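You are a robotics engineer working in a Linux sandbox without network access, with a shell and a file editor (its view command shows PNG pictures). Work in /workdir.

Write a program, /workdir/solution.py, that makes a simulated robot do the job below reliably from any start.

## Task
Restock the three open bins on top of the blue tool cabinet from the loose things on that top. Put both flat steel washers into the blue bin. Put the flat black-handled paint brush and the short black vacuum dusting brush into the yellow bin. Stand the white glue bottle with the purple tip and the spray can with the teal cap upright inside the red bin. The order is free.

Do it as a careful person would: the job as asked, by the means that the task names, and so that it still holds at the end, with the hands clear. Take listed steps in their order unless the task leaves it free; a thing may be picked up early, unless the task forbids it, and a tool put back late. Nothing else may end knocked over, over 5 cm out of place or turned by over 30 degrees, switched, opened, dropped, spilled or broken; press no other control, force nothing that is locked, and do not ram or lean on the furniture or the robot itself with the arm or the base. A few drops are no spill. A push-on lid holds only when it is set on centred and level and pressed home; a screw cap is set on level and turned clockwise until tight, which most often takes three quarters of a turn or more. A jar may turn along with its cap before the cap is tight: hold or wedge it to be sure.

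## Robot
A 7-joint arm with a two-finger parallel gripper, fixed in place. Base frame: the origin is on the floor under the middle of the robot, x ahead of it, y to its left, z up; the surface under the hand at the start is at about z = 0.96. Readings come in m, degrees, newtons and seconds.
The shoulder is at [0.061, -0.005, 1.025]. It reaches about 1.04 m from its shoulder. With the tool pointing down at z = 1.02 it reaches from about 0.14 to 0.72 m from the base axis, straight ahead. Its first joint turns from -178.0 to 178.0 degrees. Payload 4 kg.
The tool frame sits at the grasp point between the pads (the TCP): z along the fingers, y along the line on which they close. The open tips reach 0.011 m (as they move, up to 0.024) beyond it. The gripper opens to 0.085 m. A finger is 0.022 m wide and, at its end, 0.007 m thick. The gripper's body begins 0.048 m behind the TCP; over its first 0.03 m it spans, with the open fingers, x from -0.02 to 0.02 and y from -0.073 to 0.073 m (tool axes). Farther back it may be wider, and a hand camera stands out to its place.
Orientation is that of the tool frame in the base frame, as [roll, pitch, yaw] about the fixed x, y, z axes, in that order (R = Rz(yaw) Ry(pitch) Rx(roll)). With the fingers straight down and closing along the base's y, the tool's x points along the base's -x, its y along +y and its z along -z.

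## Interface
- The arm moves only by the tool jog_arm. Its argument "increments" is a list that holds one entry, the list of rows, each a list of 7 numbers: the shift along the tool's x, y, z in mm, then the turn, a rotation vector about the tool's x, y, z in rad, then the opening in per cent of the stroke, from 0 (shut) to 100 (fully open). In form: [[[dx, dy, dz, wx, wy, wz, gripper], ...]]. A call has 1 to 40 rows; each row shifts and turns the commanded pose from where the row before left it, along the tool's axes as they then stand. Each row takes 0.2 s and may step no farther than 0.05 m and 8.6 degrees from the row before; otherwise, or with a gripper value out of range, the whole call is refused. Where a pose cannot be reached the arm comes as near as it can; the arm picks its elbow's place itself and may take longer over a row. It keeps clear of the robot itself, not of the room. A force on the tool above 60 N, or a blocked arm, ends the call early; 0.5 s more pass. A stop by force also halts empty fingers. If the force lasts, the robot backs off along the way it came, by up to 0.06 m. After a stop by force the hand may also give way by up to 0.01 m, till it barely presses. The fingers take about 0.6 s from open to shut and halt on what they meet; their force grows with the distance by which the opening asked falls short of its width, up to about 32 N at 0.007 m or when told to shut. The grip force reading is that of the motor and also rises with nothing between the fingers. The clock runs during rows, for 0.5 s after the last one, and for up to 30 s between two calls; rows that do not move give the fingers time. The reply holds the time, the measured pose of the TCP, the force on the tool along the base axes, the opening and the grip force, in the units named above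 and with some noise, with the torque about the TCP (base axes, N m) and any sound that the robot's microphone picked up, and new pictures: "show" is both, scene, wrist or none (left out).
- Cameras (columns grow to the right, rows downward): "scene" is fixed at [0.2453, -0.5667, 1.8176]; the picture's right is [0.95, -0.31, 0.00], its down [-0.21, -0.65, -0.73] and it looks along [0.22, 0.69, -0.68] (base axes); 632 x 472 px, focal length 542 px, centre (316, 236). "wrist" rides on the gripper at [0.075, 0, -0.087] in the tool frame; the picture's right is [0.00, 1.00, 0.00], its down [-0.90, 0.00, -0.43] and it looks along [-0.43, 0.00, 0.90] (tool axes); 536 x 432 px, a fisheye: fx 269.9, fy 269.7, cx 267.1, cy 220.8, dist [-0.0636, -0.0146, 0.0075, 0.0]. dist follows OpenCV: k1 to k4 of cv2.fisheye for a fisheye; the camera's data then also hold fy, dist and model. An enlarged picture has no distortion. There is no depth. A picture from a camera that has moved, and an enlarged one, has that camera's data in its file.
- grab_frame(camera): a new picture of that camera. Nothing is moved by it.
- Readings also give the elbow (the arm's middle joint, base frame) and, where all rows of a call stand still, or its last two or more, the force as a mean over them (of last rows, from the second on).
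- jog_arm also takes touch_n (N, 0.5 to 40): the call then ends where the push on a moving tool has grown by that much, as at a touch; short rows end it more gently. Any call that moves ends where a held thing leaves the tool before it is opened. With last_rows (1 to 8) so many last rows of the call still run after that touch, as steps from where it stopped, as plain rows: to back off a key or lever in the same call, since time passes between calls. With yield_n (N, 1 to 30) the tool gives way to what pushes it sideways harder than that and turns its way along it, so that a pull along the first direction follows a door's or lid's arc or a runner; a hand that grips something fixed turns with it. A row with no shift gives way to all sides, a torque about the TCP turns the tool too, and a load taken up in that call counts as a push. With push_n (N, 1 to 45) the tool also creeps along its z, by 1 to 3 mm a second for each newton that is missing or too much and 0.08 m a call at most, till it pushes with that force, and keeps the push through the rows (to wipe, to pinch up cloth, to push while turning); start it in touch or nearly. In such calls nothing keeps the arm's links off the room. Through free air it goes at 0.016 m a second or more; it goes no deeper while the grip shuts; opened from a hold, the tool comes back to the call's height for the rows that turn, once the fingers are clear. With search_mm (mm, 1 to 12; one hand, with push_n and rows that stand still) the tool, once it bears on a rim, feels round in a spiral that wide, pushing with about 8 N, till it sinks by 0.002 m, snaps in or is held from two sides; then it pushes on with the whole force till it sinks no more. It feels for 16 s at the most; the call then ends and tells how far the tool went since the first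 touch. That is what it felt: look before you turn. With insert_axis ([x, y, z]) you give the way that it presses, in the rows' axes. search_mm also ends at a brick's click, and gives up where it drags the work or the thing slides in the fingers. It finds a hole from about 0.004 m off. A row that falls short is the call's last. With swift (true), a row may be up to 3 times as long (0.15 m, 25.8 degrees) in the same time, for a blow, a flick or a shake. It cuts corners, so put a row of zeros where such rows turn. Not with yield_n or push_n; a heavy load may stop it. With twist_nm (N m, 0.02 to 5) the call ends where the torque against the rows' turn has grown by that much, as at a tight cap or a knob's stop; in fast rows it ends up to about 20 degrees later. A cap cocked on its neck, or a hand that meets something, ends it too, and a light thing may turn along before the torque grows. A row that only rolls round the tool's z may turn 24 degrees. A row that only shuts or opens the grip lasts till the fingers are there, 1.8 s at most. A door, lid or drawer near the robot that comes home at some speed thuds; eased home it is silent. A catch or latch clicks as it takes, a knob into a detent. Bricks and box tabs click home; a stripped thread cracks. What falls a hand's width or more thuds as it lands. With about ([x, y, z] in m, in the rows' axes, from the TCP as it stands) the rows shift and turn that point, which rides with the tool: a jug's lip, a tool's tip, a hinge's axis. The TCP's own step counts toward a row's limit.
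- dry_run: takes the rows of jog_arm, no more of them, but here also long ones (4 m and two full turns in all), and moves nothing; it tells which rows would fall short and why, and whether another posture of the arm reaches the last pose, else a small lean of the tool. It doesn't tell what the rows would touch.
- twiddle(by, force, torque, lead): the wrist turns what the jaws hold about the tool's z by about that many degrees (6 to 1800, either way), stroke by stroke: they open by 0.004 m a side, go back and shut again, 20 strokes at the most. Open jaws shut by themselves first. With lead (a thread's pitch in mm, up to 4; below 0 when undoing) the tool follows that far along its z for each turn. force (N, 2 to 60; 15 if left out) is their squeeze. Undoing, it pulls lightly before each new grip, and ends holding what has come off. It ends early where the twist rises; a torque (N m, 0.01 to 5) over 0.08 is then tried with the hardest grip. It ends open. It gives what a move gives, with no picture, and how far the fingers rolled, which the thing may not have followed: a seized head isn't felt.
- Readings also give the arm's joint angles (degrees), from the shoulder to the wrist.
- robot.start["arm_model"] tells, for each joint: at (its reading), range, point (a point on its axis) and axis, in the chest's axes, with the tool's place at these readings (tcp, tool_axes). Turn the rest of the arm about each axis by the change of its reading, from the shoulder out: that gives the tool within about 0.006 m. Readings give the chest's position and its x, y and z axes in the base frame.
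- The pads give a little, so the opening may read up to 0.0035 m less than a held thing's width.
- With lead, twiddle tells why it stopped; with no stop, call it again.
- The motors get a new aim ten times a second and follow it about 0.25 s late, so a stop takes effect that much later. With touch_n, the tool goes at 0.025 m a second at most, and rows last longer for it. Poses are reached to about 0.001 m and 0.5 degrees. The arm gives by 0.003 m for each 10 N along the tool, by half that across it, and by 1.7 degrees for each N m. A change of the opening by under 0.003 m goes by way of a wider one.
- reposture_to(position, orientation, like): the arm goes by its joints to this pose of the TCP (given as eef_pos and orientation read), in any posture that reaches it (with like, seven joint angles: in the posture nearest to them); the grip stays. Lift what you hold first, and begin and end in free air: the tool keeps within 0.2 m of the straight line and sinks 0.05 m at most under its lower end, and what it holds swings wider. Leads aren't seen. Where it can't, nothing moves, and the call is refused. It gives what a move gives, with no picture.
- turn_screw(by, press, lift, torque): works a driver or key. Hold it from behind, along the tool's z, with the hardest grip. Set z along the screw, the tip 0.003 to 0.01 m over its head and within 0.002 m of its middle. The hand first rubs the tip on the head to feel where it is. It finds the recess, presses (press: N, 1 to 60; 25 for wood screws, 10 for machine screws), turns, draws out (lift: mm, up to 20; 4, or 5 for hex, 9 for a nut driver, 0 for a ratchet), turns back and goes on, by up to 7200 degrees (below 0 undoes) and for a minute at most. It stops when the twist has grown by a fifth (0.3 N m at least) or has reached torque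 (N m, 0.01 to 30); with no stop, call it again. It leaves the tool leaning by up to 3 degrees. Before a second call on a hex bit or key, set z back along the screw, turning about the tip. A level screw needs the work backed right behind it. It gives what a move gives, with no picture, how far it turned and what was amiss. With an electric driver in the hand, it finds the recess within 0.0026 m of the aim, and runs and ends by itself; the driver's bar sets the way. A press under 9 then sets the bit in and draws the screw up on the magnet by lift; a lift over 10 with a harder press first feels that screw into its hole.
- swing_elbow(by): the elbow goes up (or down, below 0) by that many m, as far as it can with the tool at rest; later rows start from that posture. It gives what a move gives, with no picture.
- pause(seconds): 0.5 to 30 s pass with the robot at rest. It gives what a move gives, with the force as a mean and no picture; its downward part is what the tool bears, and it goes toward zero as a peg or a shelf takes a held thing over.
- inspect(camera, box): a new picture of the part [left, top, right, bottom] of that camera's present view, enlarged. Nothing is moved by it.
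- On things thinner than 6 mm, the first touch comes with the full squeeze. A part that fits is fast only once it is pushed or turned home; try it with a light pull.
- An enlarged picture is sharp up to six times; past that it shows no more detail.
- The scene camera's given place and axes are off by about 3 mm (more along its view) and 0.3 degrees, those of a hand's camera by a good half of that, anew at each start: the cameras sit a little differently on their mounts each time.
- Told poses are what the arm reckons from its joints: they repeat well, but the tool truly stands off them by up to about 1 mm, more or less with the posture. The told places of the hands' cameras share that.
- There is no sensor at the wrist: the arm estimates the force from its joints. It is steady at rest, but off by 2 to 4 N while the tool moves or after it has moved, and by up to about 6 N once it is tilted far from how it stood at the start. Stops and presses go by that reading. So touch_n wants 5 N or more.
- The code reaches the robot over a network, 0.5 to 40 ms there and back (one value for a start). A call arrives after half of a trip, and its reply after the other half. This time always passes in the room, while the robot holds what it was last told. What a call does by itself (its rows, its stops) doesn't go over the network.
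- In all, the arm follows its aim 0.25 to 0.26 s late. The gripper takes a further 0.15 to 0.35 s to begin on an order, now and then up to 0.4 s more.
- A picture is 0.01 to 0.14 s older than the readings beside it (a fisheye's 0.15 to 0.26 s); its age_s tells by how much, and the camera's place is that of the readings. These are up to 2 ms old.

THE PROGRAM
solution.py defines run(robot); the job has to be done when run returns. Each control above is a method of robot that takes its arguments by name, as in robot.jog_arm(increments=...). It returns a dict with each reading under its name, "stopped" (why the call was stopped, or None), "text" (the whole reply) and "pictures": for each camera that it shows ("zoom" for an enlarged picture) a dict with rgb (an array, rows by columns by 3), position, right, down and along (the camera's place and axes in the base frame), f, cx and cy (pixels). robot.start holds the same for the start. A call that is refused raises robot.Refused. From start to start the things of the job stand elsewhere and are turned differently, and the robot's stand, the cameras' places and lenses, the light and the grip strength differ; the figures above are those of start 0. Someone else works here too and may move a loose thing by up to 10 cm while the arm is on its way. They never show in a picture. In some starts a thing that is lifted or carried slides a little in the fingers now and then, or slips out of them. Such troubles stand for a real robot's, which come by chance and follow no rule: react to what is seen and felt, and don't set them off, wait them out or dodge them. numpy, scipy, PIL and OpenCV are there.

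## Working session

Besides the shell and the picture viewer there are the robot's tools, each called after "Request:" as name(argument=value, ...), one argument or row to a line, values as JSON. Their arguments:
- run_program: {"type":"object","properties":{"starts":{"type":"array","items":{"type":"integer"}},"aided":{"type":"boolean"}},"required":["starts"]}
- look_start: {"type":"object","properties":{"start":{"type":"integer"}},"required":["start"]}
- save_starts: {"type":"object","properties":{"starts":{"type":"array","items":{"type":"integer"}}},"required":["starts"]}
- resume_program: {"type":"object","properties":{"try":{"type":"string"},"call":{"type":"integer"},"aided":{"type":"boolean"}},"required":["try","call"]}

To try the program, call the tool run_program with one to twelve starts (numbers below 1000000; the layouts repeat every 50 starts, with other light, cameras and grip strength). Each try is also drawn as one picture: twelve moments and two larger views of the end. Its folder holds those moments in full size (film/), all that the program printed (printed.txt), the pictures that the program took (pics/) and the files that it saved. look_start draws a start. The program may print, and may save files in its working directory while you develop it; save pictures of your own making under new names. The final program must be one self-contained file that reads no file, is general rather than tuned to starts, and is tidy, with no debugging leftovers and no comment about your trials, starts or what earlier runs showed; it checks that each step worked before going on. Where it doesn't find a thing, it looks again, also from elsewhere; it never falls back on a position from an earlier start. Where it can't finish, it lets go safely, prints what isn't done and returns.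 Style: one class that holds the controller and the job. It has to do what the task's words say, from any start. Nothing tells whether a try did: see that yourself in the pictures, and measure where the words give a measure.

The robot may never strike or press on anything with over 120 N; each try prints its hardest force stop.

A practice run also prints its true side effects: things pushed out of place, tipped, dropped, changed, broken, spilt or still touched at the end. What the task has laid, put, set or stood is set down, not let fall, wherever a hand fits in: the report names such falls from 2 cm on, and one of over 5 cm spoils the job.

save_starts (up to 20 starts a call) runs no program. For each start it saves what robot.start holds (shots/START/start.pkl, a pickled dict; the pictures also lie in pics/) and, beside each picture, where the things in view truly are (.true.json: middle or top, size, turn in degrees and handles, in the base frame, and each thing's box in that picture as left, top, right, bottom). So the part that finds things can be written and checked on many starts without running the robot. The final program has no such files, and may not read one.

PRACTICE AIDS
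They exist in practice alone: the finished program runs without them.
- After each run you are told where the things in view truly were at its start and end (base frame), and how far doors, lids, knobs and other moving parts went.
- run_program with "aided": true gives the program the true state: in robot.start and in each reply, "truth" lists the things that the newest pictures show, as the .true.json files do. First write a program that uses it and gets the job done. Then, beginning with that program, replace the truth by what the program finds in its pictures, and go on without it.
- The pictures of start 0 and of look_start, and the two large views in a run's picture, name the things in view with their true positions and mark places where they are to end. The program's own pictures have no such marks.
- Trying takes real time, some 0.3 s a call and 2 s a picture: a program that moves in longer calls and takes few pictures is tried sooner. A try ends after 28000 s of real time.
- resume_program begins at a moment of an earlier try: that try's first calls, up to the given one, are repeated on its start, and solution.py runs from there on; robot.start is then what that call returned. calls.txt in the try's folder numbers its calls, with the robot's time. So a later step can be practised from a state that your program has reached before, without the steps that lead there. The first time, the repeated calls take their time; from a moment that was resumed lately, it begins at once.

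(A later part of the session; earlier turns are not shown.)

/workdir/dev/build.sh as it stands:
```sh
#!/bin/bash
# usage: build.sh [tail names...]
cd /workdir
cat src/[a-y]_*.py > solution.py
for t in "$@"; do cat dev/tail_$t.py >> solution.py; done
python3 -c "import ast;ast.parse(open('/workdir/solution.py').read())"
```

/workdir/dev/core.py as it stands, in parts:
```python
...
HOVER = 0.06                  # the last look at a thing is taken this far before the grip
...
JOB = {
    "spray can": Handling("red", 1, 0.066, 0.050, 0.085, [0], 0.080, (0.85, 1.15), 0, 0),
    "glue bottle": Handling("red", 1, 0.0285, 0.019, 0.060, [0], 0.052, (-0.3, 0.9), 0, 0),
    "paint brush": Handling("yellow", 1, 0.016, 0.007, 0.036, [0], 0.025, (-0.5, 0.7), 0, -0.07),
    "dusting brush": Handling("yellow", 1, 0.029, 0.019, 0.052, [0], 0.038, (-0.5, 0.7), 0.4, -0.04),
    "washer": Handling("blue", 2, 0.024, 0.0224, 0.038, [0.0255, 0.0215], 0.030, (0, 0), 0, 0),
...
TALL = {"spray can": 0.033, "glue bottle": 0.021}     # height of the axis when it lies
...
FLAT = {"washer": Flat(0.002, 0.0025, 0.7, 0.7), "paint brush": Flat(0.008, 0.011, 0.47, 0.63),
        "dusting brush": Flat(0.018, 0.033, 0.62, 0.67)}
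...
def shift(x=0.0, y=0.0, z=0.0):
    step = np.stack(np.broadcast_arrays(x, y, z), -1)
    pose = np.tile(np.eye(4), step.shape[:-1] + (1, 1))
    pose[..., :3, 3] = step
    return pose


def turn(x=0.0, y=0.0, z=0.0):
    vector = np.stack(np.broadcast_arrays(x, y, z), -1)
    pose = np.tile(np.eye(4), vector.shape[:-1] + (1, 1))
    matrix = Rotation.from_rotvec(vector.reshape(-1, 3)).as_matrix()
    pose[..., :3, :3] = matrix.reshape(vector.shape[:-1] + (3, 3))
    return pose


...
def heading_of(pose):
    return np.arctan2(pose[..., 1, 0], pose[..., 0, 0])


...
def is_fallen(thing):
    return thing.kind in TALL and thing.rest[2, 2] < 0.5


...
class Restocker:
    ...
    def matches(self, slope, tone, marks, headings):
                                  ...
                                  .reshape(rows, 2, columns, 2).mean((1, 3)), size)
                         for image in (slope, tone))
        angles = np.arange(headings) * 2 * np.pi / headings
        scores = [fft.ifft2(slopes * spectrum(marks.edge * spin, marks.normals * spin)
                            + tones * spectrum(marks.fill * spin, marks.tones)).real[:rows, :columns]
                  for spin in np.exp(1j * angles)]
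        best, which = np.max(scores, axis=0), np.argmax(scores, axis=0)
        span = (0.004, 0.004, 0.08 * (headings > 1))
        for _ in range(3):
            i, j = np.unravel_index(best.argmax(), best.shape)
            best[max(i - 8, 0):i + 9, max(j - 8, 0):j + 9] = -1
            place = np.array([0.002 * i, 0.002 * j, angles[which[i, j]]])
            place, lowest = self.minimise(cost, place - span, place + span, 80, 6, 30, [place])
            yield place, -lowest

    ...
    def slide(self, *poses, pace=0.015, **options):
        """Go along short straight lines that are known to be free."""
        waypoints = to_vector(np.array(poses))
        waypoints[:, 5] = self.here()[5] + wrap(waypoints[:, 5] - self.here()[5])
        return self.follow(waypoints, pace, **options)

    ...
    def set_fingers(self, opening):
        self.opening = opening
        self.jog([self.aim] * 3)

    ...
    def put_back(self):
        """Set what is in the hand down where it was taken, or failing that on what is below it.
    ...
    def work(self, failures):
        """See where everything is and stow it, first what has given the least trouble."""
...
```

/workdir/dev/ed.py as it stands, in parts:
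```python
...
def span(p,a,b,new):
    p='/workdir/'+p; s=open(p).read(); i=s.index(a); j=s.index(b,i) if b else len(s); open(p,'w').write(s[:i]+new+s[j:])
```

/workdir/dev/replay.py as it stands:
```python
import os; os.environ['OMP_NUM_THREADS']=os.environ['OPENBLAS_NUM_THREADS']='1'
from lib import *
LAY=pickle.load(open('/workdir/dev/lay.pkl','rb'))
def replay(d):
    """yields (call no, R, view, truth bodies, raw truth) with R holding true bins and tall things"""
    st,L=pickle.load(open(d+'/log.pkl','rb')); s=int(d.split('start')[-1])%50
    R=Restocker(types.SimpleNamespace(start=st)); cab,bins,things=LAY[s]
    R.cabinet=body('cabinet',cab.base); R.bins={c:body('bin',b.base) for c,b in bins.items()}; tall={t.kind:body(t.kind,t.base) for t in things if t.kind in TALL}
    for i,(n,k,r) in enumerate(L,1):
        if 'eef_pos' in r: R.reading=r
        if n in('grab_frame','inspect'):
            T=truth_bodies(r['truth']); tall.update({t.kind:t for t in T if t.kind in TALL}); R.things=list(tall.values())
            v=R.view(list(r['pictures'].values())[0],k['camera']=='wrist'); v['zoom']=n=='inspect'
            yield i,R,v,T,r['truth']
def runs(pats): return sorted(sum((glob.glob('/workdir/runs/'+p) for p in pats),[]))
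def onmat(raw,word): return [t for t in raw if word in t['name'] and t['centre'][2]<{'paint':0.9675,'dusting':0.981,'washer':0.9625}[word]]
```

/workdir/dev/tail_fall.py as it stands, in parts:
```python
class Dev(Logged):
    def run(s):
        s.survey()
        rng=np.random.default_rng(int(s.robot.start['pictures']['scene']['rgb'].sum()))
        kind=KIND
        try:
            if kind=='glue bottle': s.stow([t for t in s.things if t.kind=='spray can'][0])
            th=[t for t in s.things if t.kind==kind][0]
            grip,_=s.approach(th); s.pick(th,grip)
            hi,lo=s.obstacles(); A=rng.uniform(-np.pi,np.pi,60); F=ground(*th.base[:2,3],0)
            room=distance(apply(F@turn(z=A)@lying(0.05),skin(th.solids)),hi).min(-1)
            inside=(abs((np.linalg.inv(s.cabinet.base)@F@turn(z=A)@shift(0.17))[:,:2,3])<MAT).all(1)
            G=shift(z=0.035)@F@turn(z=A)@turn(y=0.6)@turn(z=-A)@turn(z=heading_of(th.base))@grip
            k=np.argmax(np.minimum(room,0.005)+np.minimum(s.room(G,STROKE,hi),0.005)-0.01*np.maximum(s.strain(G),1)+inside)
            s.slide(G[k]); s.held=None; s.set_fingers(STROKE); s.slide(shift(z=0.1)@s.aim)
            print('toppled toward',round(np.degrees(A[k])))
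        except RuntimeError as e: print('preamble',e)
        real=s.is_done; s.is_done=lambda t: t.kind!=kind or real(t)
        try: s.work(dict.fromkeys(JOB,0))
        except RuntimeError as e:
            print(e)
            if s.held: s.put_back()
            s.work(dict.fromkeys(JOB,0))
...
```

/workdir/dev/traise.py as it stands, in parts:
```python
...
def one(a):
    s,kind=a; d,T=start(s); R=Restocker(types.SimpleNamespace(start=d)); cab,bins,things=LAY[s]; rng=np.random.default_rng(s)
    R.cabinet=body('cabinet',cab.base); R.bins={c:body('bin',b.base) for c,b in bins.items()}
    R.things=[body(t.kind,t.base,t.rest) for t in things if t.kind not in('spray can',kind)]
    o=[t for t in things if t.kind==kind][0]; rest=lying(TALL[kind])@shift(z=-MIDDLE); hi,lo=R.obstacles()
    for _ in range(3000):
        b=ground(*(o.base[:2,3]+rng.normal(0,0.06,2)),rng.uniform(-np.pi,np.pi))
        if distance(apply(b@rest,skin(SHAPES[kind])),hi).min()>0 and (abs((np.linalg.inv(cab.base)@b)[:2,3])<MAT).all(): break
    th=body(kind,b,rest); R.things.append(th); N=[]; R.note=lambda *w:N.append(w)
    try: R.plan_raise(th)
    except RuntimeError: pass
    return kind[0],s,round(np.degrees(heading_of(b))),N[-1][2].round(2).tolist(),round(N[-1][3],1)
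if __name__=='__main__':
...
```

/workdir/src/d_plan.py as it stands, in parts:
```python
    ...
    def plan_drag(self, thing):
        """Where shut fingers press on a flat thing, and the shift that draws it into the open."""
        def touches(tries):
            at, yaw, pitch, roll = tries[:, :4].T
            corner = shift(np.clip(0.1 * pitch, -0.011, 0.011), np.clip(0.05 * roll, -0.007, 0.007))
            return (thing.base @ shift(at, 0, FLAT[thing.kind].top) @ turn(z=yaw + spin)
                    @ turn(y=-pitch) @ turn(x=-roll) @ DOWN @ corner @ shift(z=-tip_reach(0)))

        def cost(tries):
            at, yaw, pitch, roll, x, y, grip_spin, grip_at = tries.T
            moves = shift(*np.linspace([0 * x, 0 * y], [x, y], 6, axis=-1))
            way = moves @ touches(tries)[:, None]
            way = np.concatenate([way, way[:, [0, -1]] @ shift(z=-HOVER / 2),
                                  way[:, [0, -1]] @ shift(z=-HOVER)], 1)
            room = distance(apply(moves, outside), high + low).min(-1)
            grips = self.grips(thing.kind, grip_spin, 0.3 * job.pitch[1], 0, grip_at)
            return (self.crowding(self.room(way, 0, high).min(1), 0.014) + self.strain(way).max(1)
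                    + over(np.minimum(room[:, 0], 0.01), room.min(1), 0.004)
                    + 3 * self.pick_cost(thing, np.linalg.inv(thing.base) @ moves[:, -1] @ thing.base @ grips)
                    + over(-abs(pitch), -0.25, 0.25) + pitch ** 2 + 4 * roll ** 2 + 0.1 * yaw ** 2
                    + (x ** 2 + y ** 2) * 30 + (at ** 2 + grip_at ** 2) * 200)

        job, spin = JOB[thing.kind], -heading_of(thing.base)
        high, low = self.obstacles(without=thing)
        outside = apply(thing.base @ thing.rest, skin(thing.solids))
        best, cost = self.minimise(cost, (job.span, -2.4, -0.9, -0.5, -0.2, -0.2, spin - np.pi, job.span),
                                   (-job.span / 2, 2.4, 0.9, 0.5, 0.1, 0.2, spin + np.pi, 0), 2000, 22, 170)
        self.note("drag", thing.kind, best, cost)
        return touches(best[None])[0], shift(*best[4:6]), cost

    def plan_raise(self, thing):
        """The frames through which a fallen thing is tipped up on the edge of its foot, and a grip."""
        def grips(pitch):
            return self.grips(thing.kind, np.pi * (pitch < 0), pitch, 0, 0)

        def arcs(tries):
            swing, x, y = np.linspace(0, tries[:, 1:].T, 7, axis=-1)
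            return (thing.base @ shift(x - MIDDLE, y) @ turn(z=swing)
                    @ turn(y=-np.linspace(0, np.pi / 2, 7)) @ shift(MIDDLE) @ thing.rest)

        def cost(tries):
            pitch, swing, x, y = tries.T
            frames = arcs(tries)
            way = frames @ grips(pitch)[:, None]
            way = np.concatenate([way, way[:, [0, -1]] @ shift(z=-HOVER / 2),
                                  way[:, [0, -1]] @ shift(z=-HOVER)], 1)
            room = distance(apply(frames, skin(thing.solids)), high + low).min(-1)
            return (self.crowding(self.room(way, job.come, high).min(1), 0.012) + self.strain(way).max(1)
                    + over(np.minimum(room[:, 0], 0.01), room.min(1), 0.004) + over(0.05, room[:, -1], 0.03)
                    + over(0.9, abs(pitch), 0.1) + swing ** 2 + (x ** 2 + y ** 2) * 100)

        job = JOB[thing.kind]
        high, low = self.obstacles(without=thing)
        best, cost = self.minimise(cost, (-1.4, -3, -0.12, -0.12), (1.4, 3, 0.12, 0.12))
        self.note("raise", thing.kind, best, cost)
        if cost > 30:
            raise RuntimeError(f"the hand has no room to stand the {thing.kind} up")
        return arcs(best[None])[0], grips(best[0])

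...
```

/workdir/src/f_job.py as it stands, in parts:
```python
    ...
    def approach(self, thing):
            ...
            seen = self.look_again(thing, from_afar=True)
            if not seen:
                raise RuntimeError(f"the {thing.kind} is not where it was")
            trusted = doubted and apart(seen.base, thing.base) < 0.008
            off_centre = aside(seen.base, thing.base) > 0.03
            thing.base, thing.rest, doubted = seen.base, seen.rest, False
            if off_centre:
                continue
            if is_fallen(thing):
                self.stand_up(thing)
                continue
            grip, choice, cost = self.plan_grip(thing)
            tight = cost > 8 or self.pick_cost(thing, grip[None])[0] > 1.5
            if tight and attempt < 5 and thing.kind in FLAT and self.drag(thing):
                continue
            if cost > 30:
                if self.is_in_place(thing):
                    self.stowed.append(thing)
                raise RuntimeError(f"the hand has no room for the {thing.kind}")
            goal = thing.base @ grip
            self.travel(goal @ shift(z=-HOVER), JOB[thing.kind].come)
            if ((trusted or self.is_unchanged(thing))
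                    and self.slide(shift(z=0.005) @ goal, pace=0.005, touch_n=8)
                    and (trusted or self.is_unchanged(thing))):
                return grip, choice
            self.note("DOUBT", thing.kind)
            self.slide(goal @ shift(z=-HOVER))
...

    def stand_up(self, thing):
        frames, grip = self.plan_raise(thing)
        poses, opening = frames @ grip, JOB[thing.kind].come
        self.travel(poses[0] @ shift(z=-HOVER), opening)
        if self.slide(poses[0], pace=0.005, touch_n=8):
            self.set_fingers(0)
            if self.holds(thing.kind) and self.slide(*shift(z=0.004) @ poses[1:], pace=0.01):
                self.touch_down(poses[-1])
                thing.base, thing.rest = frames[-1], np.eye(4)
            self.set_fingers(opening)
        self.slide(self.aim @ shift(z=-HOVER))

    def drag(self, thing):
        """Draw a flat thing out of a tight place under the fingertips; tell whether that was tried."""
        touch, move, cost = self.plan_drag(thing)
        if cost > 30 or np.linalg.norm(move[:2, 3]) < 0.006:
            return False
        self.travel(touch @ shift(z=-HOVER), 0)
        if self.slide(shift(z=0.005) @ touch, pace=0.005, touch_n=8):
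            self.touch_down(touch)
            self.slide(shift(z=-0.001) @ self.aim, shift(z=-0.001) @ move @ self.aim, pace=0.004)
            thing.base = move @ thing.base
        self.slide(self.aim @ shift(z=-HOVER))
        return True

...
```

```bash
cd /workdir; for r in 120 122 124 125; do grep -h "raise\|ADD glue" runs/027_start$r/notes.txt | head -4 | cut -c1-120; done; grep -A12 "] raise" runs/027_start122/notes.txt | cut -c1-170 | head -14; python3 - <<'E'
import sys; sys.path.insert(0,'dev'); from ed import *
sub('src/d_plan.py','''"""Where shut fingers press on a flat thing, and the shift''','''"""Where shut fingers press on a lying thing, and the shift''')
sub('src/d_plan.py','''thing.base @ shift(at, 0, FLAT[thing.kind].top) @ turn(z=yaw + spin)''','''thing.base @ top @ shift(at) @ turn(z=yaw + spin)''')
sub('src/d_plan.py','''            grips = self.grips(thing.kind, grip_spin, 0.3 * job.pitch[1], 0, grip_at)
''','''            if is_fallen(thing):
                grips = (thing.rest @ self.grips(thing.kind, 0, np.pi / 2, 0, 0)
                         @ turn(z=np.pi * np.round(grip_spin / np.pi)))
            else:
                grips = self.grips(thing.kind, grip_spin, 0.3 * job.pitch[1], 0, grip_at)
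''')
sub('src/d_plan.py','''        job, spin = JOB[thing.kind], -heading_of(thing.base)
''','''        job, spin = JOB[thing.kind], -heading_of(thing.base)
        top = shift(-0.03, 0, 2 * TALL[thing.kind]) if is_fallen(thing) else shift(z=FLAT[thing.kind].top)
''')
sub('src/d_plan.py','''        if cost > 30:
            raise RuntimeError(f"the hand has no room to stand the {thing.kind} up")
        return arcs(best[None])[0], grips(best[0])
''','''        return arcs(best[None])[0], grips(best[0]), cost
''')
sub('src/d_plan.py','''tipped up on the edge of its foot, and a grip."""''','''tipped up on its foot, a grip, and the cost."""''')
sub('src/f_job.py','''                self.stand_up(thing)
                continue
''','''                if self.stand_up(thing, 6) or (attempt < 4 and self.drag(thing)) or self.stand_up(thing, 30):
                    continue
                raise RuntimeError(f"the hand has no room to stand the {thing.kind} up")
''')
sub('src/f_job.py','''    def stand_up(self, thing):
        frames, grip = self.plan_raise(thing)
''','''    def stand_up(self, thing, limit):
        """Tip a fallen thing up, if that costs no more than the limit; tell whether it was tried."""
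        frames, grip, cost = self.plan_raise(thing)
        if cost > limit:
            return False
''')
sub('src/f_job.py','''            self.set_fingers(opening)
        self.slide(self.aim @ shift(z=-HOVER))

''','''            self.set_fingers(opening)
        self.slide(self.aim @ shift(z=-HOVER))
        return True

''')
sub('src/f_job.py','"""Draw a flat thing out','"""Draw a lying thing out')
sub('dev/traise.py','''    try: R.plan_raise(th)
    except RuntimeError: pass
''','''    for _ in range(2):
        if R.plan_raise(th)[2]<6: break
        t,m,c=R.plan_drag(th)
        if c<30: th.base=m@th.base
    else: R.plan_raise(th)
''')
E
cd dev; time python3 traise.py
```

```text
    [4] ADD glue bottle [0.436, 0.087, 0.96] 0.19
    [20] ADD glue bottle [0.429, 0.085, 0.96] 0.19
    [26] ADD glue bottle [0.648, -0.134, 0.96] 169.943
    [5] ADD glue bottle [0.426, 0.01, 0.96] -0.465
    [22] ADD glue bottle [0.428, -0.081, 0.96] -84.339
    [24] raise glue bottle [1.4, 0.055, 0.075, 0.033] 2.23
    [29] ADD glue bottle [0.595, -0.151, 0.96] 165.766
    [5] ADD glue bottle [0.472, 0.024, 0.96] 0.469
    [21] ADD glue bottle [0.523, -0.031, 0.96] -50.694
    [23] raise glue bottle [1.4, -0.087, 0.053, 0.004] 156.258
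    [24] ADD glue bottle [0.524, -0.03, 0.96] -51.688
    [5] ADD glue bottle [0.526, -0.172, 0.96] -0.169
    [21] ADD glue bottle [0.568, -0.065, 0.96] 63.72
    [23] raise glue bottle [-1.015, -0.111, 0.089, -0.012] 95.523
    [24] ADD glue bottle [0.567, -0.065, 0.96] 63.23
    [24] raise glue bottle [1.4, 0.055, 0.075, 0.033] 2.23
    [24] way [0.0, 0.0, 0.0, 0.0, 0.0, 0.0, 0.0, 0.0] 0.0
#104 jog_arm 15  t 135.4 [0.4348, -0.1478, 1.0517] [-179.7, 9.4, -86.0] F [0.4, -0.3, -0.2] w 0.06 0.1 q [-6, 17, 30, 87, -16, 84, -48]  
#105 jog_arm 14 {'touch_n': 8} t 138.7 [0.4345, -0.1376, 0.9922] [-179.7, 9.4, -86.0] F [-0.5, 0.9, 0.1] w 0.06 0.1 q [-6, 19, 29, 96, -18, 73, -47]  
#106 jog_arm 3  t 140.4 [0.4344, -0.1377, 0.9924] [-179.7, 9.4, -86.0] F [-0.4, 1.1, 0.3] w 0.0293 31.0 q [-6, 19, 29, 96, -18, 73, -47]  
#107 jog_arm 40  t 149.0 [0.4583, -0.0429, 1.1087] [-179.9, -76.1, -83.3] F [0.2, -2.2, -2.1] w 0.0293 31.2 q [53, 31, 27, 102, 54, 90, -131]  
#108 jog_arm 4  t 150.3 [0.4594, -0.0352, 1.1082] [179.8, -80.3, -82.7] F [-0.8, -1.5, -2.6] w 0.0293 31.0 q [55, 34, 27, 103, 56, 92, -133]  
#109 jog_arm 8 {'touch_n': 6} t 151.7 [0.4588, -0.0355, 1.1053] [179.3, -80.4, -82.1] F [-0.1, -1.5, 0.7] w 0.0293 31.0 q [55, 34, 27, 103, 56, 91, -133] stopped in row 5
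#110 jog_arm 3  t 152.8 [0.459, -0.0353, 1.1062] [179.9, -80.3, -82.8] F [-0.1, -1.6, -1.6] w 0.0293 30.6 q [55, 34, 27, 103, 56, 91, -133]  
#111 jog_arm 8 {'touch_n': 6} t 154.1 [0.4595, -0.0353, 1.1052] [179.9, -80.4, -82.8] F [0.9, -1.0, 0.5] w 0.0293 30.4 q [55, 34, 27, 103, 56, 91, -133] stopped in row 4:
#112 jog_arm 3  t 155.8 [0.4595, -0.0353, 1.1052] [179.9, -80.4, -82.7] F [0.7, -0.4, 0.8] w 0.0608 0.0 q [55, 34, 27, 103, 56, 91, -133]  
#113 jog_arm 6  t 157.6 [0.4516, 0.0233, 1.1155] [179.8, -80.4, -82.7] F [1.4, -2.1, 0.9] w 0.0608 0.1 q [59, 36, 26, 96, 52, 98, -131]  
    [24] way [0.0, 0.0, 0.0, 0.0, 0.0, 0.0, 0.0, 0.0] 0.0
spray can ok 30 of 30
[-170 p1.07 c9] [-170 p0.85 c4] [-161 p0.89 c1] [-143 p0.87 c2] [-136 p-0.89 c2] [-97 p-0.88 c3] [-90 p1.11 c1] [-71 p1.15 c1] [-58 p1.33 c4] [-57 p1.18 c2] [-47 p1.32 c8] [-28 p1.4 c4] [-24 p1.4 c3] [-6 p1.17 c2] [7 p-1.4 c4] [12 p-1.32 c0] [18 p-1.4 c1] [20 p-1.4 c0] [21 p-1.38 c0] [23 p-1.4 c1] [26 p-1.25 c0] [33 p-1.37 c0] [37 p-1.38 c0] [69 p-1.18 c0] [76 p1.25 c3] [120 p-1.25 c3] [126 p0.91 c4] [134 p-1.05 c4] [161 p0.96 c5] [171 p0.95 c2]
glue bottle ok 30 of 30
[-134 p0.97 c2] [-131 p-1.23 c1] [-128 p0.9 c1] [-113 p0.89 c1] [-112 p0.99 c1] [-102 p0.96 c0] [-96 p0.96 c3] [-83 p-1.01 c1] [-81 p-0.91 c0] [-74 p-1.08 c0] [-61 p-1.38 c1] [-12 p1.37 c3] [-9 p1.29 c3] [7 p1.19 c1] [15 p1.19 c3] [23 p1.4 c16] [26 p-1.4 c0] [37 p-1.4 c2] [74 p1.4 c2] [76 p1.25 c0] [85 p1.4 c3] [86 p1.34 c1] [96 p1.27 c1] [99 p-0.91 c1] [113 p0.9 c1] [113 p0.87 c2] [125 p0.9 c1] [161 p-1.0 c2] [161 p-1.05 c5] [171 p-1.08 c3]
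real	1m26.191s
user	2m37.283s
sys	0m9.173s
```

```bash
cd /workdir; python3 - <<'E'
import sys; sys.path.insert(0,'dev'); from ed import *
span('dev/tail_fall.py','        try: s.work(',"KIND='",'''        for _ in range(3):
            try: s.work(dict.fromkeys(JOB,0)); break
            except RuntimeError as e:
                print(e)
                if s.held: s.put_back()
''')
E
dev/build.sh log fall
```

```text
(no output)
```

Request:
run_program(
  starts=[124,125],
  aided=true,
)

```text
start 124: the program ran to its end; ended at 215 s after 149 calls; force stops 0; side effects: none; picture: runs/028_start124/film.png
truly, at the start (base frame, m): washer middle [0.423, 0.159, 0.961], turned 139.0 degrees; parts bin middle [0.707, -0.02, 1.022], turned -90.0 degrees; washer middle [0.417, 0.087, 0.961], turned -11.0 degrees; black-handled paint brush middle [0.581, 0.1, 0.966], turned -90.0 degrees; parts bin middle [0.707, 0.2, 1.022], turned -90.0 degrees; black dusting brush attachment middle [0.508, 0.202, 0.979], turned -87.0 degrees; glue bottle middle [0.474, 0.022, 1.047], turned -104.0 degrees; parts bin top [0.677, -0.197, 0.964], turned -90.0 degrees; contact cleaner can middle [0.469, -0.307, 1.041], turned 112.0 degrees
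truly, at the end (base frame, m): washer middle [0.423, 0.159, 0.961], turned 139.0 degrees; parts bin middle [0.707, -0.02, 1.022], turned -90.0 degrees; washer middle [0.417, 0.087, 0.961], turned -11.0 degrees; black-handled paint brush middle [0.581, 0.1, 0.966], turned -90.0 degrees; parts bin middle [0.707, 0.2, 1.022], turned -90.0 degrees; black dusting brush attachment middle [0.508, 0.202, 0.979], turned -87.0 degrees; glue bottle middle [0.625, -0.184, 1.051], turned -175.0 degrees; parts bin top [0.675, -0.191, 0.964], turned -92.0 degrees; contact cleaner can middle [0.72, -0.192, 1.045], turned 92.0 degrees; lid middle [0.72, -0.192, 1.117], turned 92.0 degrees; parts bin middle [0.675, -0.191, 1.022], turned -92.0 degrees; top tool cabinet drawer middle [0.508, -0.02, 0.841], slid to 0.0 (shut 0.0, open 0.375)
truly, parts that move: top tool cabinet drawer slides from 0 (shut) to 375 (open) mm: 0 at the start, 0 to 0 on the way, 0 at the end; second tool cabinet drawer slides from 0 (shut) to 375 (open) mm: 0 at the start, 0 to 0 on the way, 0 at the end; third tool cabinet drawer slides from 0 (shut) to 375 (open) mm: 0 at the start, 0 to 0 on the way, 0 at the end
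toppled toward -86

start 125: the program ran to its end; ended at 120 s after 101 calls; force stops 0; side effects: none; picture: runs/028_start125/film.png
truly, at the start (base frame, m): washer middle [0.516, 0.21, 0.961], turned 146.0 degrees; parts bin middle [0.757, 0.03, 1.022], turned -90.0 degrees; washer middle [0.613, 0.065, 0.961], turned 174.0 degrees; black-handled paint brush middle [0.631, 0.15, 0.966], turned -90.0 degrees; parts bin middle [0.757, 0.25, 1.022], turned -90.0 degrees; black dusting brush attachment middle [0.558, 0.252, 0.979], turned -87.0 degrees; glue bottle middle [0.526, -0.172, 1.047], turned 171.0 degrees; parts bin top [0.725, -0.2, 0.964], turned -75.0 degrees; contact cleaner can middle [0.482, -0.262, 1.041], turned 4.0 degrees; lid middle [0.482, -0.262, 1.113], turned 4.0 degrees
truly, at the end (base frame, m): washer middle [0.516, 0.21, 0.961], turned 146.0 degrees; parts bin middle [0.757, 0.03, 1.022], turned -90.0 degrees; washer middle [0.613, 0.065, 0.961], turned 174.0 degrees; black-handled paint brush middle [0.631, 0.15, 0.966], turned -90.0 degrees; parts bin middle [0.757, 0.25, 1.022], turned -90.0 degrees; black dusting brush attachment middle [0.558, 0.252, 0.979], turned -87.0 degrees; glue bottle middle [0.762, -0.174, 1.051], turned -165.0 degrees; parts bin top [0.725, -0.2, 0.964], turned -75.0 degrees; contact cleaner can middle [0.478, -0.262, 1.041], turned 10.0 degrees; parts bin middle [0.725, -0.2, 1.022], turned -75.0 degrees; lid middle [0.478, -0.262, 1.113], turned 10.0 degrees
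truly, parts that move: top tool cabinet drawer slides from 0 (shut) to 375 (open) mm: 0 at the start, 0 to 0 on the way, 0 at the end
preamble the spray can slid in the fingers
there is no free way for the hand
```

```bash
cd /workdir; for r in 124 125; do grep -h "raise\|ADD glue\|] drag" runs/028_start$r/notes.txt | head -8 | cut -c1-120; done; sed -i "s/^KIND=.*/KIND='spray can'/" dev/tail_fall.py; dev/build.sh log fall
```

```text
    [3] ADD glue bottle [0.471, 0.025, 0.96] 0.469
    [18] ADD glue bottle [0.564, -0.094, 0.96] 125.887
    [21] raise glue bottle [-1.089, 0.122, 0.059, -0.021] 304.771
    [25] drag glue bottle [0.0, -0.0, 0.235, 0.0, -0.059, 0.032, 3.601, 0.0] 0.197
    [26] raise glue bottle [1.278, -0.106, 0.082, 0.001] 20.215
    [29] drag glue bottle [0.0, -0.001, -0.235, 0.0, 0.0, 0.003, 3.897, 0.0] 0.059
    [30] raise glue bottle [1.278, -0.051, 0.044, 0.024] 20.577
    [35] ADD glue bottle [0.623, -0.182, 0.96] 0.033
    [4] ADD glue bottle [0.526, -0.172, 0.96] 0.147
    [18] ADD glue bottle [0.526, -0.172, 0.96] 0.147
    [23] ADD glue bottle [0.764, -0.172, 0.96] 14.881
```

Request:
run_program(
  starts=[126,127,128,129],
  aided=true,
)

```text
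start 126: the program ran to its end; ended at 271 s after 216 calls; force stops 0; side effects: contact cleaner tipped; contact cleaner/cap was pushed out of place; contact cleaner/cap came off; picture: runs/029_start126/film.png
truly, at the start (base frame, m): washer middle [0.372, 0.091, 0.961], turned -12.0 degrees; parts bin middle [0.657, 0.08, 1.022], turned -90.0 degrees; washer middle [0.46, 0.029, 0.961], turned 47.0 degrees; black-handled paint brush middle [0.531, 0.2, 0.966], turned -90.0 degrees; parts bin middle [0.657, 0.3, 1.022], turned -90.0 degrees; black dusting brush attachment middle [0.458, 0.302, 0.979], turned -87.0 degrees; glue bottle middle [0.467, -0.079, 1.047], turned 62.0 degrees; parts bin top [0.657, -0.14, 0.964], turned -90.0 degrees; contact cleaner can middle [0.381, -0.21, 1.041], turned 108.0 degrees; lid middle [0.381, -0.21, 1.113], turned 108.0 degrees; parts bin middle [0.657, -0.14, 1.022], turned -90.0 degrees
truly, at the end (base frame, m): washer middle [0.372, 0.091, 0.961], turned -12.0 degrees; parts bin middle [0.657, 0.08, 1.022], turned -90.0 degrees; washer middle [0.46, 0.029, 0.961], turned 47.0 degrees; black-handled paint brush middle [0.531, 0.2, 0.966], turned -90.0 degrees; parts bin middle [0.657, 0.3, 1.022], turned -90.0 degrees; black dusting brush attachment middle [0.458, 0.302, 0.979], turned -87.0 degrees; glue bottle middle [0.466, -0.076, 1.047], turned 59.0 degrees; parts bin top [0.671, -0.141, 0.964], turned -89.0 degrees; contact cleaner can middle [0.439, -0.178, 0.993], turned 114.0 degrees; lid middle [0.517, -0.121, 0.992], turned 142.0 degrees; parts bin middle [0.671, -0.141, 1.022], turned -89.0 degrees; top tool cabinet drawer middle [0.458, 0.08, 0.841], slid to 0.0 (shut 0.0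, open 0.375)
truly, parts that move: top tool cabinet drawer slides from 0 (shut) to 375 (open) mm: 0 at the start, 0 to 0 on the way, 0 at the end
toppled toward 2
the hand has no room to stand the spray can up
the hand has no room to stand the spray can up
the hand has no room to stand the spray can up

start 127: the program ran to its end; ended at 342 s after 232 calls; force stops 0; side effects: contact cleaner tipped; contact cleaner was dropped, not set down; picture: runs/029_start127/film.png
truly, at the start (base frame, m): washer middle [0.512, 0.103, 0.961], turned 30.0 degrees; parts bin middle [0.757, -0.02, 1.022], turned -90.0 degrees; washer middle [0.465, -0.144, 0.961], turned 14.0 degrees; black-handled paint brush middle [0.592, 0.017, 0.966], turned -3.0 degrees; parts bin middle [0.757, 0.2, 1.022], turned -90.0 degrees; black dusting brush attachment middle [0.558, 0.202, 0.979], turned -87.0 degrees; glue bottle middle [0.536, -0.153, 1.047], turned 116.0 degrees; parts bin top [0.78, -0.229, 0.964], turned -180.0 degrees; contact cleaner can middle [0.566, -0.272, 1.041], turned -3.0 degrees; lid middle [0.566, -0.272, 1.113], turned -3.0 degrees
truly, at the end (base frame, m): parts bin middle [0.757, -0.02, 1.022], turned -90.0 degrees; washer middle [0.465, -0.144, 0.961], turned 14.0 degrees; black-handled paint brush middle [0.592, 0.017, 0.966], turned -3.0 degrees; parts bin middle [0.757, 0.2, 1.022], turned -90.0 degrees; black dusting brush attachment middle [0.558, 0.202, 0.979], turned -87.0 degrees; glue bottle middle [0.535, -0.154, 1.047], turned 114.0 degrees; parts bin top [0.784, -0.229, 0.964], turned 179.0 degrees; contact cleaner can middle [0.539, -0.272, 0.993], turned -34.0 degrees; lid middle [0.579, -0.212, 0.993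], turned -34.0 degrees; parts bin middle [0.784, -0.229, 1.022], turned 179.0 degrees; top tool cabinet drawer middle [0.558, -0.02, 0.841], slid to 0.0 (shut 0.0, open 0.375)
truly, parts that move: top tool cabinet drawer slides from 0 (shut) to 375 (open) mm: 0 at the start, 0 to 0 on the way, 0 at the end; second tool cabinet drawer slides from 0 (shut) to 375 (open) mm: 0 at the start, 0 to 0 on the way, 0 at the end
toppled toward 52
the hand has no room to stand the spray can up
the hand has no room to stand the spray can up
the hand has no room to stand the spray can up

start 128: the program ran to its end; ended at 292 s after 221 calls; force stops 0; side effects: contact cleaner tipped; contact cleaner on the floor; contact cleaner/cap on the floor; contact cleaner was dropped, not set down; picture: runs/029_start128/film.png
truly, at the start (base frame, m): washer middle [0.431, -0.132, 0.961], turned 174.0 degrees; parts bin middle [0.581, -0.006, 1.022], turned 94.0 degrees; washer middle [0.397, -0.147, 0.961], turned 119.0 degrees; black-handled paint brush middle [0.531, 0.15, 0.966], turned -90.0 degrees; parts bin middle [0.657, 0.25, 1.022], turned -90.0 degrees; black dusting brush attachment middle [0.458, 0.252, 0.979], turned -87.0 degrees; glue bottle middle [0.491, -0.216, 1.047], turned 85.0 degrees; parts bin top [0.657, -0.19, 0.964], turned -90.0 degrees; contact cleaner can middle [0.382, -0.23, 1.041], turned 149.0 degrees; lid middle [0.382, -0.23, 1.113], turned 149.0 degrees; parts bin middle [0.657, -0.19, 1.022], turned -90.0 degrees
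truly, at the end (base frame, m): parts bin middle [0.581, -0.006, 1.022], turned 94.0 degrees; washer middle [0.397, -0.149, 0.961], turned 118.0 degrees; black-handled paint brush middle [0.531, 0.15, 0.966], turned -90.0 degrees; parts bin middle [0.657, 0.25, 1.022], turned -90.0 degrees; black dusting brush attachment middle [0.458, 0.252, 0.979], turned -87.0 degrees; glue bottle middle [0.491, -0.216, 1.047], turned 85.0 degrees; toothbrush middle [0.655, 0.208, 0.972], turned 0.0 degrees; torch middle [0.63, 0.565, 1.053], turned -5.0 degrees
truly, parts that move: top tool cabinet drawer slides from 0 (shut) to 375 (open) mm: 0 at the start, 0 to 0 on the way, 0 at the end; second tool cabinet drawer slides from 0 (shut) to 375 (open) mm: 0 at the start, 0 to 0 on the way, 0 at the end
toppled toward 104
the spray can is not where it was
a spray can is not to be seen
a spray can is not to be seen

start 129: the program ran to its end; ended at 265 s after 214 calls; force stops 0; side effects: contact cleaner tipped; contact cleaner on the floor; parts bin was pushed out of place; picture: runs/029_start129/film.png
truly, at the start (base frame, m): washer middle [0.509, -0.141, 0.961], turned -71.0 degrees; parts bin middle [0.707, 0.03, 1.022], turned -90.0 degrees; washer middle [0.413, 0.018, 0.961], turned -135.0 degrees; black-handled paint brush middle [0.581, 0.15, 0.966], turned -90.0 degrees; parts bin middle [0.707, 0.25, 1.022], turned -90.0 degrees; black dusting brush attachment middle [0.508, 0.252, 0.979], turned -87.0 degrees; glue bottle middle [0.535, 0.038, 1.047], turned -98.0 degrees; parts bin top [0.698, -0.199, 0.964], turned -101.0 degrees; contact cleaner can middle [0.488, -0.258, 1.041], turned 17.0 degrees; lid middle [0.488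, -0.258, 1.113], turned 17.0 degrees
truly, at the end (base frame, m): parts bin middle [0.706, 0.033, 1.022], turned -92.0 degrees; washer middle [0.413, 0.018, 0.961], turned -135.0 degrees; black-handled paint brush middle [0.581, 0.15, 0.966], turned -90.0 degrees; parts bin middle [0.707, 0.25, 1.022], turned -90.0 degrees; black dusting brush attachment middle [0.508, 0.252, 0.979], turned -87.0 degrees; glue bottle middle [0.535, 0.038, 1.047], turned -98.0 degrees; toothbrush middle [0.705, 0.208, 0.972], turned 0.0 degrees; top tool cabinet drawer middle [0.508, 0.03, 0.841], slid to -0.0 (shut 0.0, open 0.375)
truly, parts that move: top tool cabinet drawer slides from 0 (shut) to 375 (open) mm: 0 at the start, 0 to 0 on the way, -0 at the end; second tool cabinet drawer slides from 0 (shut) to 375 (open) mm: 0 at the start, 0 to 0 on the way, 0 at the end
toppled toward 85
the spray can is not where it was
a spray can is not to be seen
a spray can is not to be seen
```

```bash
cd /workdir; python3 dev/ev.py '029_*' | cut -c1-650; for r in 126 127 128 129; do echo == $r; grep -h "raise\|ADD spray\|] drag\|TROUBLE\|lying\|again spray" runs/029_start$r/notes.txt | sed -n '5,15p' | cut -c1-110; done
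```

```text
== 029_start126 grip 29: #46 can fell [32, 63, -39] tilt 34>66 d41 w85; #46 bin moved [9, -1, 0] tilt 0>0 d232 w85; #84 heard: pop; #84 can moved [-8, -9, -30] tilt 66>90 d59 w0; #84 bin moved [5, 0, 0] tilt 0>0 d235 w0; #85 can moved [6, -15, 0] tilt 90>90 d145 w0; #190 can moved [-8, 1, 0] tilt 90>90 d71 w0
== 029_start127 grip 35: #46 glue moved [5, 10, 2] tilt 0>7 d107 w65; #47 can fell [-3, 50, -68] tilt 34>90 d41 w85; #47 glue moved [-6, -11, -2] tilt 7>0 d109 w85; #47 bin moved [4, 0, 0] tilt 0>0 d192 w85; #83 can moved [-47, -83, 0] tilt 90>90 d143 w0
== 029_start128 grip 35: #46 can fell [28, 109, -67] tilt 34>91 d41 w85; #85 can moved [-21, -1, -1] tilt 91>90 d70 w0; #96 heard: thud, thud, thud; #96 can fell [-1, 465, -997] tilt 3>88 d39 w85; #97 can moved [-89, 9, -4] tilt 88>90 d1161 w85
== 029_start129 grip 25: #46 heard: thud; #46 can fell [53, 15, -68] tilt 34>90 d42 w85; #82 bin moved [-3, 0, 0] tilt 0>0 d152 w70; #83 can slid [1, 2, -1] tilt 89>6 d107 w69; #83 bin moved [-87, -124, 53] tilt 0>84 d208 w69; #84 bin moved [-6, -5, -5] tilt 84>89 d149 w69; #86 bin moved [-7, -10, -24] tilt 89>91 d147 w85; #87 can moved [-23, 16, 0] tilt 0>0 d88 w85; #87 bin moved [-95, -44, -12] tilt 91>64 d156 w85; #88 heard: thud, thud, thud, thud
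== 126
    [16] lying spray can 0.919
    [17] lying spray can 0.578
    [17] ADD spray can [0.536, -0.059, 0.96] -114.229
    [18] lying spray can 0.627
    [18] again spray can [0.464, -0.148, 0.96] 0.249
    [18] lying spray can 0.393
    [18] again spray can [0.466, -0.139, 0.96] 0.011
    [19] raise spray can [0.877, 0.073, 0.067, -0.024] 1271.434
    [23] drag spray can [0.0, -0.016, 0.237, 0.002, -0.01, -0.07, -3.506, 0.0] 0.208
    [24] lying spray can 0.254
    [24] again spray can [0.478, -0.169, 0.96] 0.071
== 127
    [18] lying spray can 0.4
    [18] ADD spray can [0.596, -0.181, 0.96] 58.069
    [19] lying spray can 0.458
    [19] again spray can [0.595, -0.178, 0.96] 0.003
    [21] raise spray can [1.244, -0.85, 0.025, -0.043] 10.101
    [24] drag spray can [0.0, 1.244, 0.474, 0.051, -0.055, -0.093, -1.785, 0.0] 0.764
    [25] lying spray can 0.376
    [25] again spray can [0.548, -0.262, 0.96] 0.013
    [25] raise spray can [-1.4, -0.135, 0.086, 0.006] 130.262
    [28] drag spray can [0.0, 0.007, 0.236, 0.001, -0.008, -0.011, -0.085, 0.0] 1.259
    [29] lying spray can 0.404
== 128
    [18] lying spray can 0.457
    [18] ADD spray can [0.399, -0.069, 0.96] 84.002
    [20] lying spray can 0.325
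    [20] again spray can [0.399, -0.068, 0.96] 0.003
    [21] raise spray can [0.441, 0.249, 0.041, 0.017] 223.844
    [24] drag spray can [0.0, 0.001, -0.235, -0.001, -0.027, -0.002, -2.911, 0.0] 0.081
    [24] lying spray can 0.227
    [24] again spray can [0.38, -0.069, 0.96] 0.007
    [26] raise spray can [-1.4, -0.94, -0.008, 0.088] 3.012
    [26] lying spray can 1.196
    [26] again spray can None None
== 129
    [15] lying spray can 0.398
    [15] ADD spray can [0.544, -0.186, 0.96] 76.848
    [17] lying spray can 0.255
    [17] again spray can [0.546, -0.185, 0.96] 0.004
    [18] raise spray can [-1.244, -0.317, 0.07, 0.029] 4.346
    [19] lying spray can 1.502
    [19] again spray can None None
    [20] lying spray can 1.497
    [21] lying spray can 1.314
    [21] lying spray can 1.912
    [21] lying spray can 1.691
```

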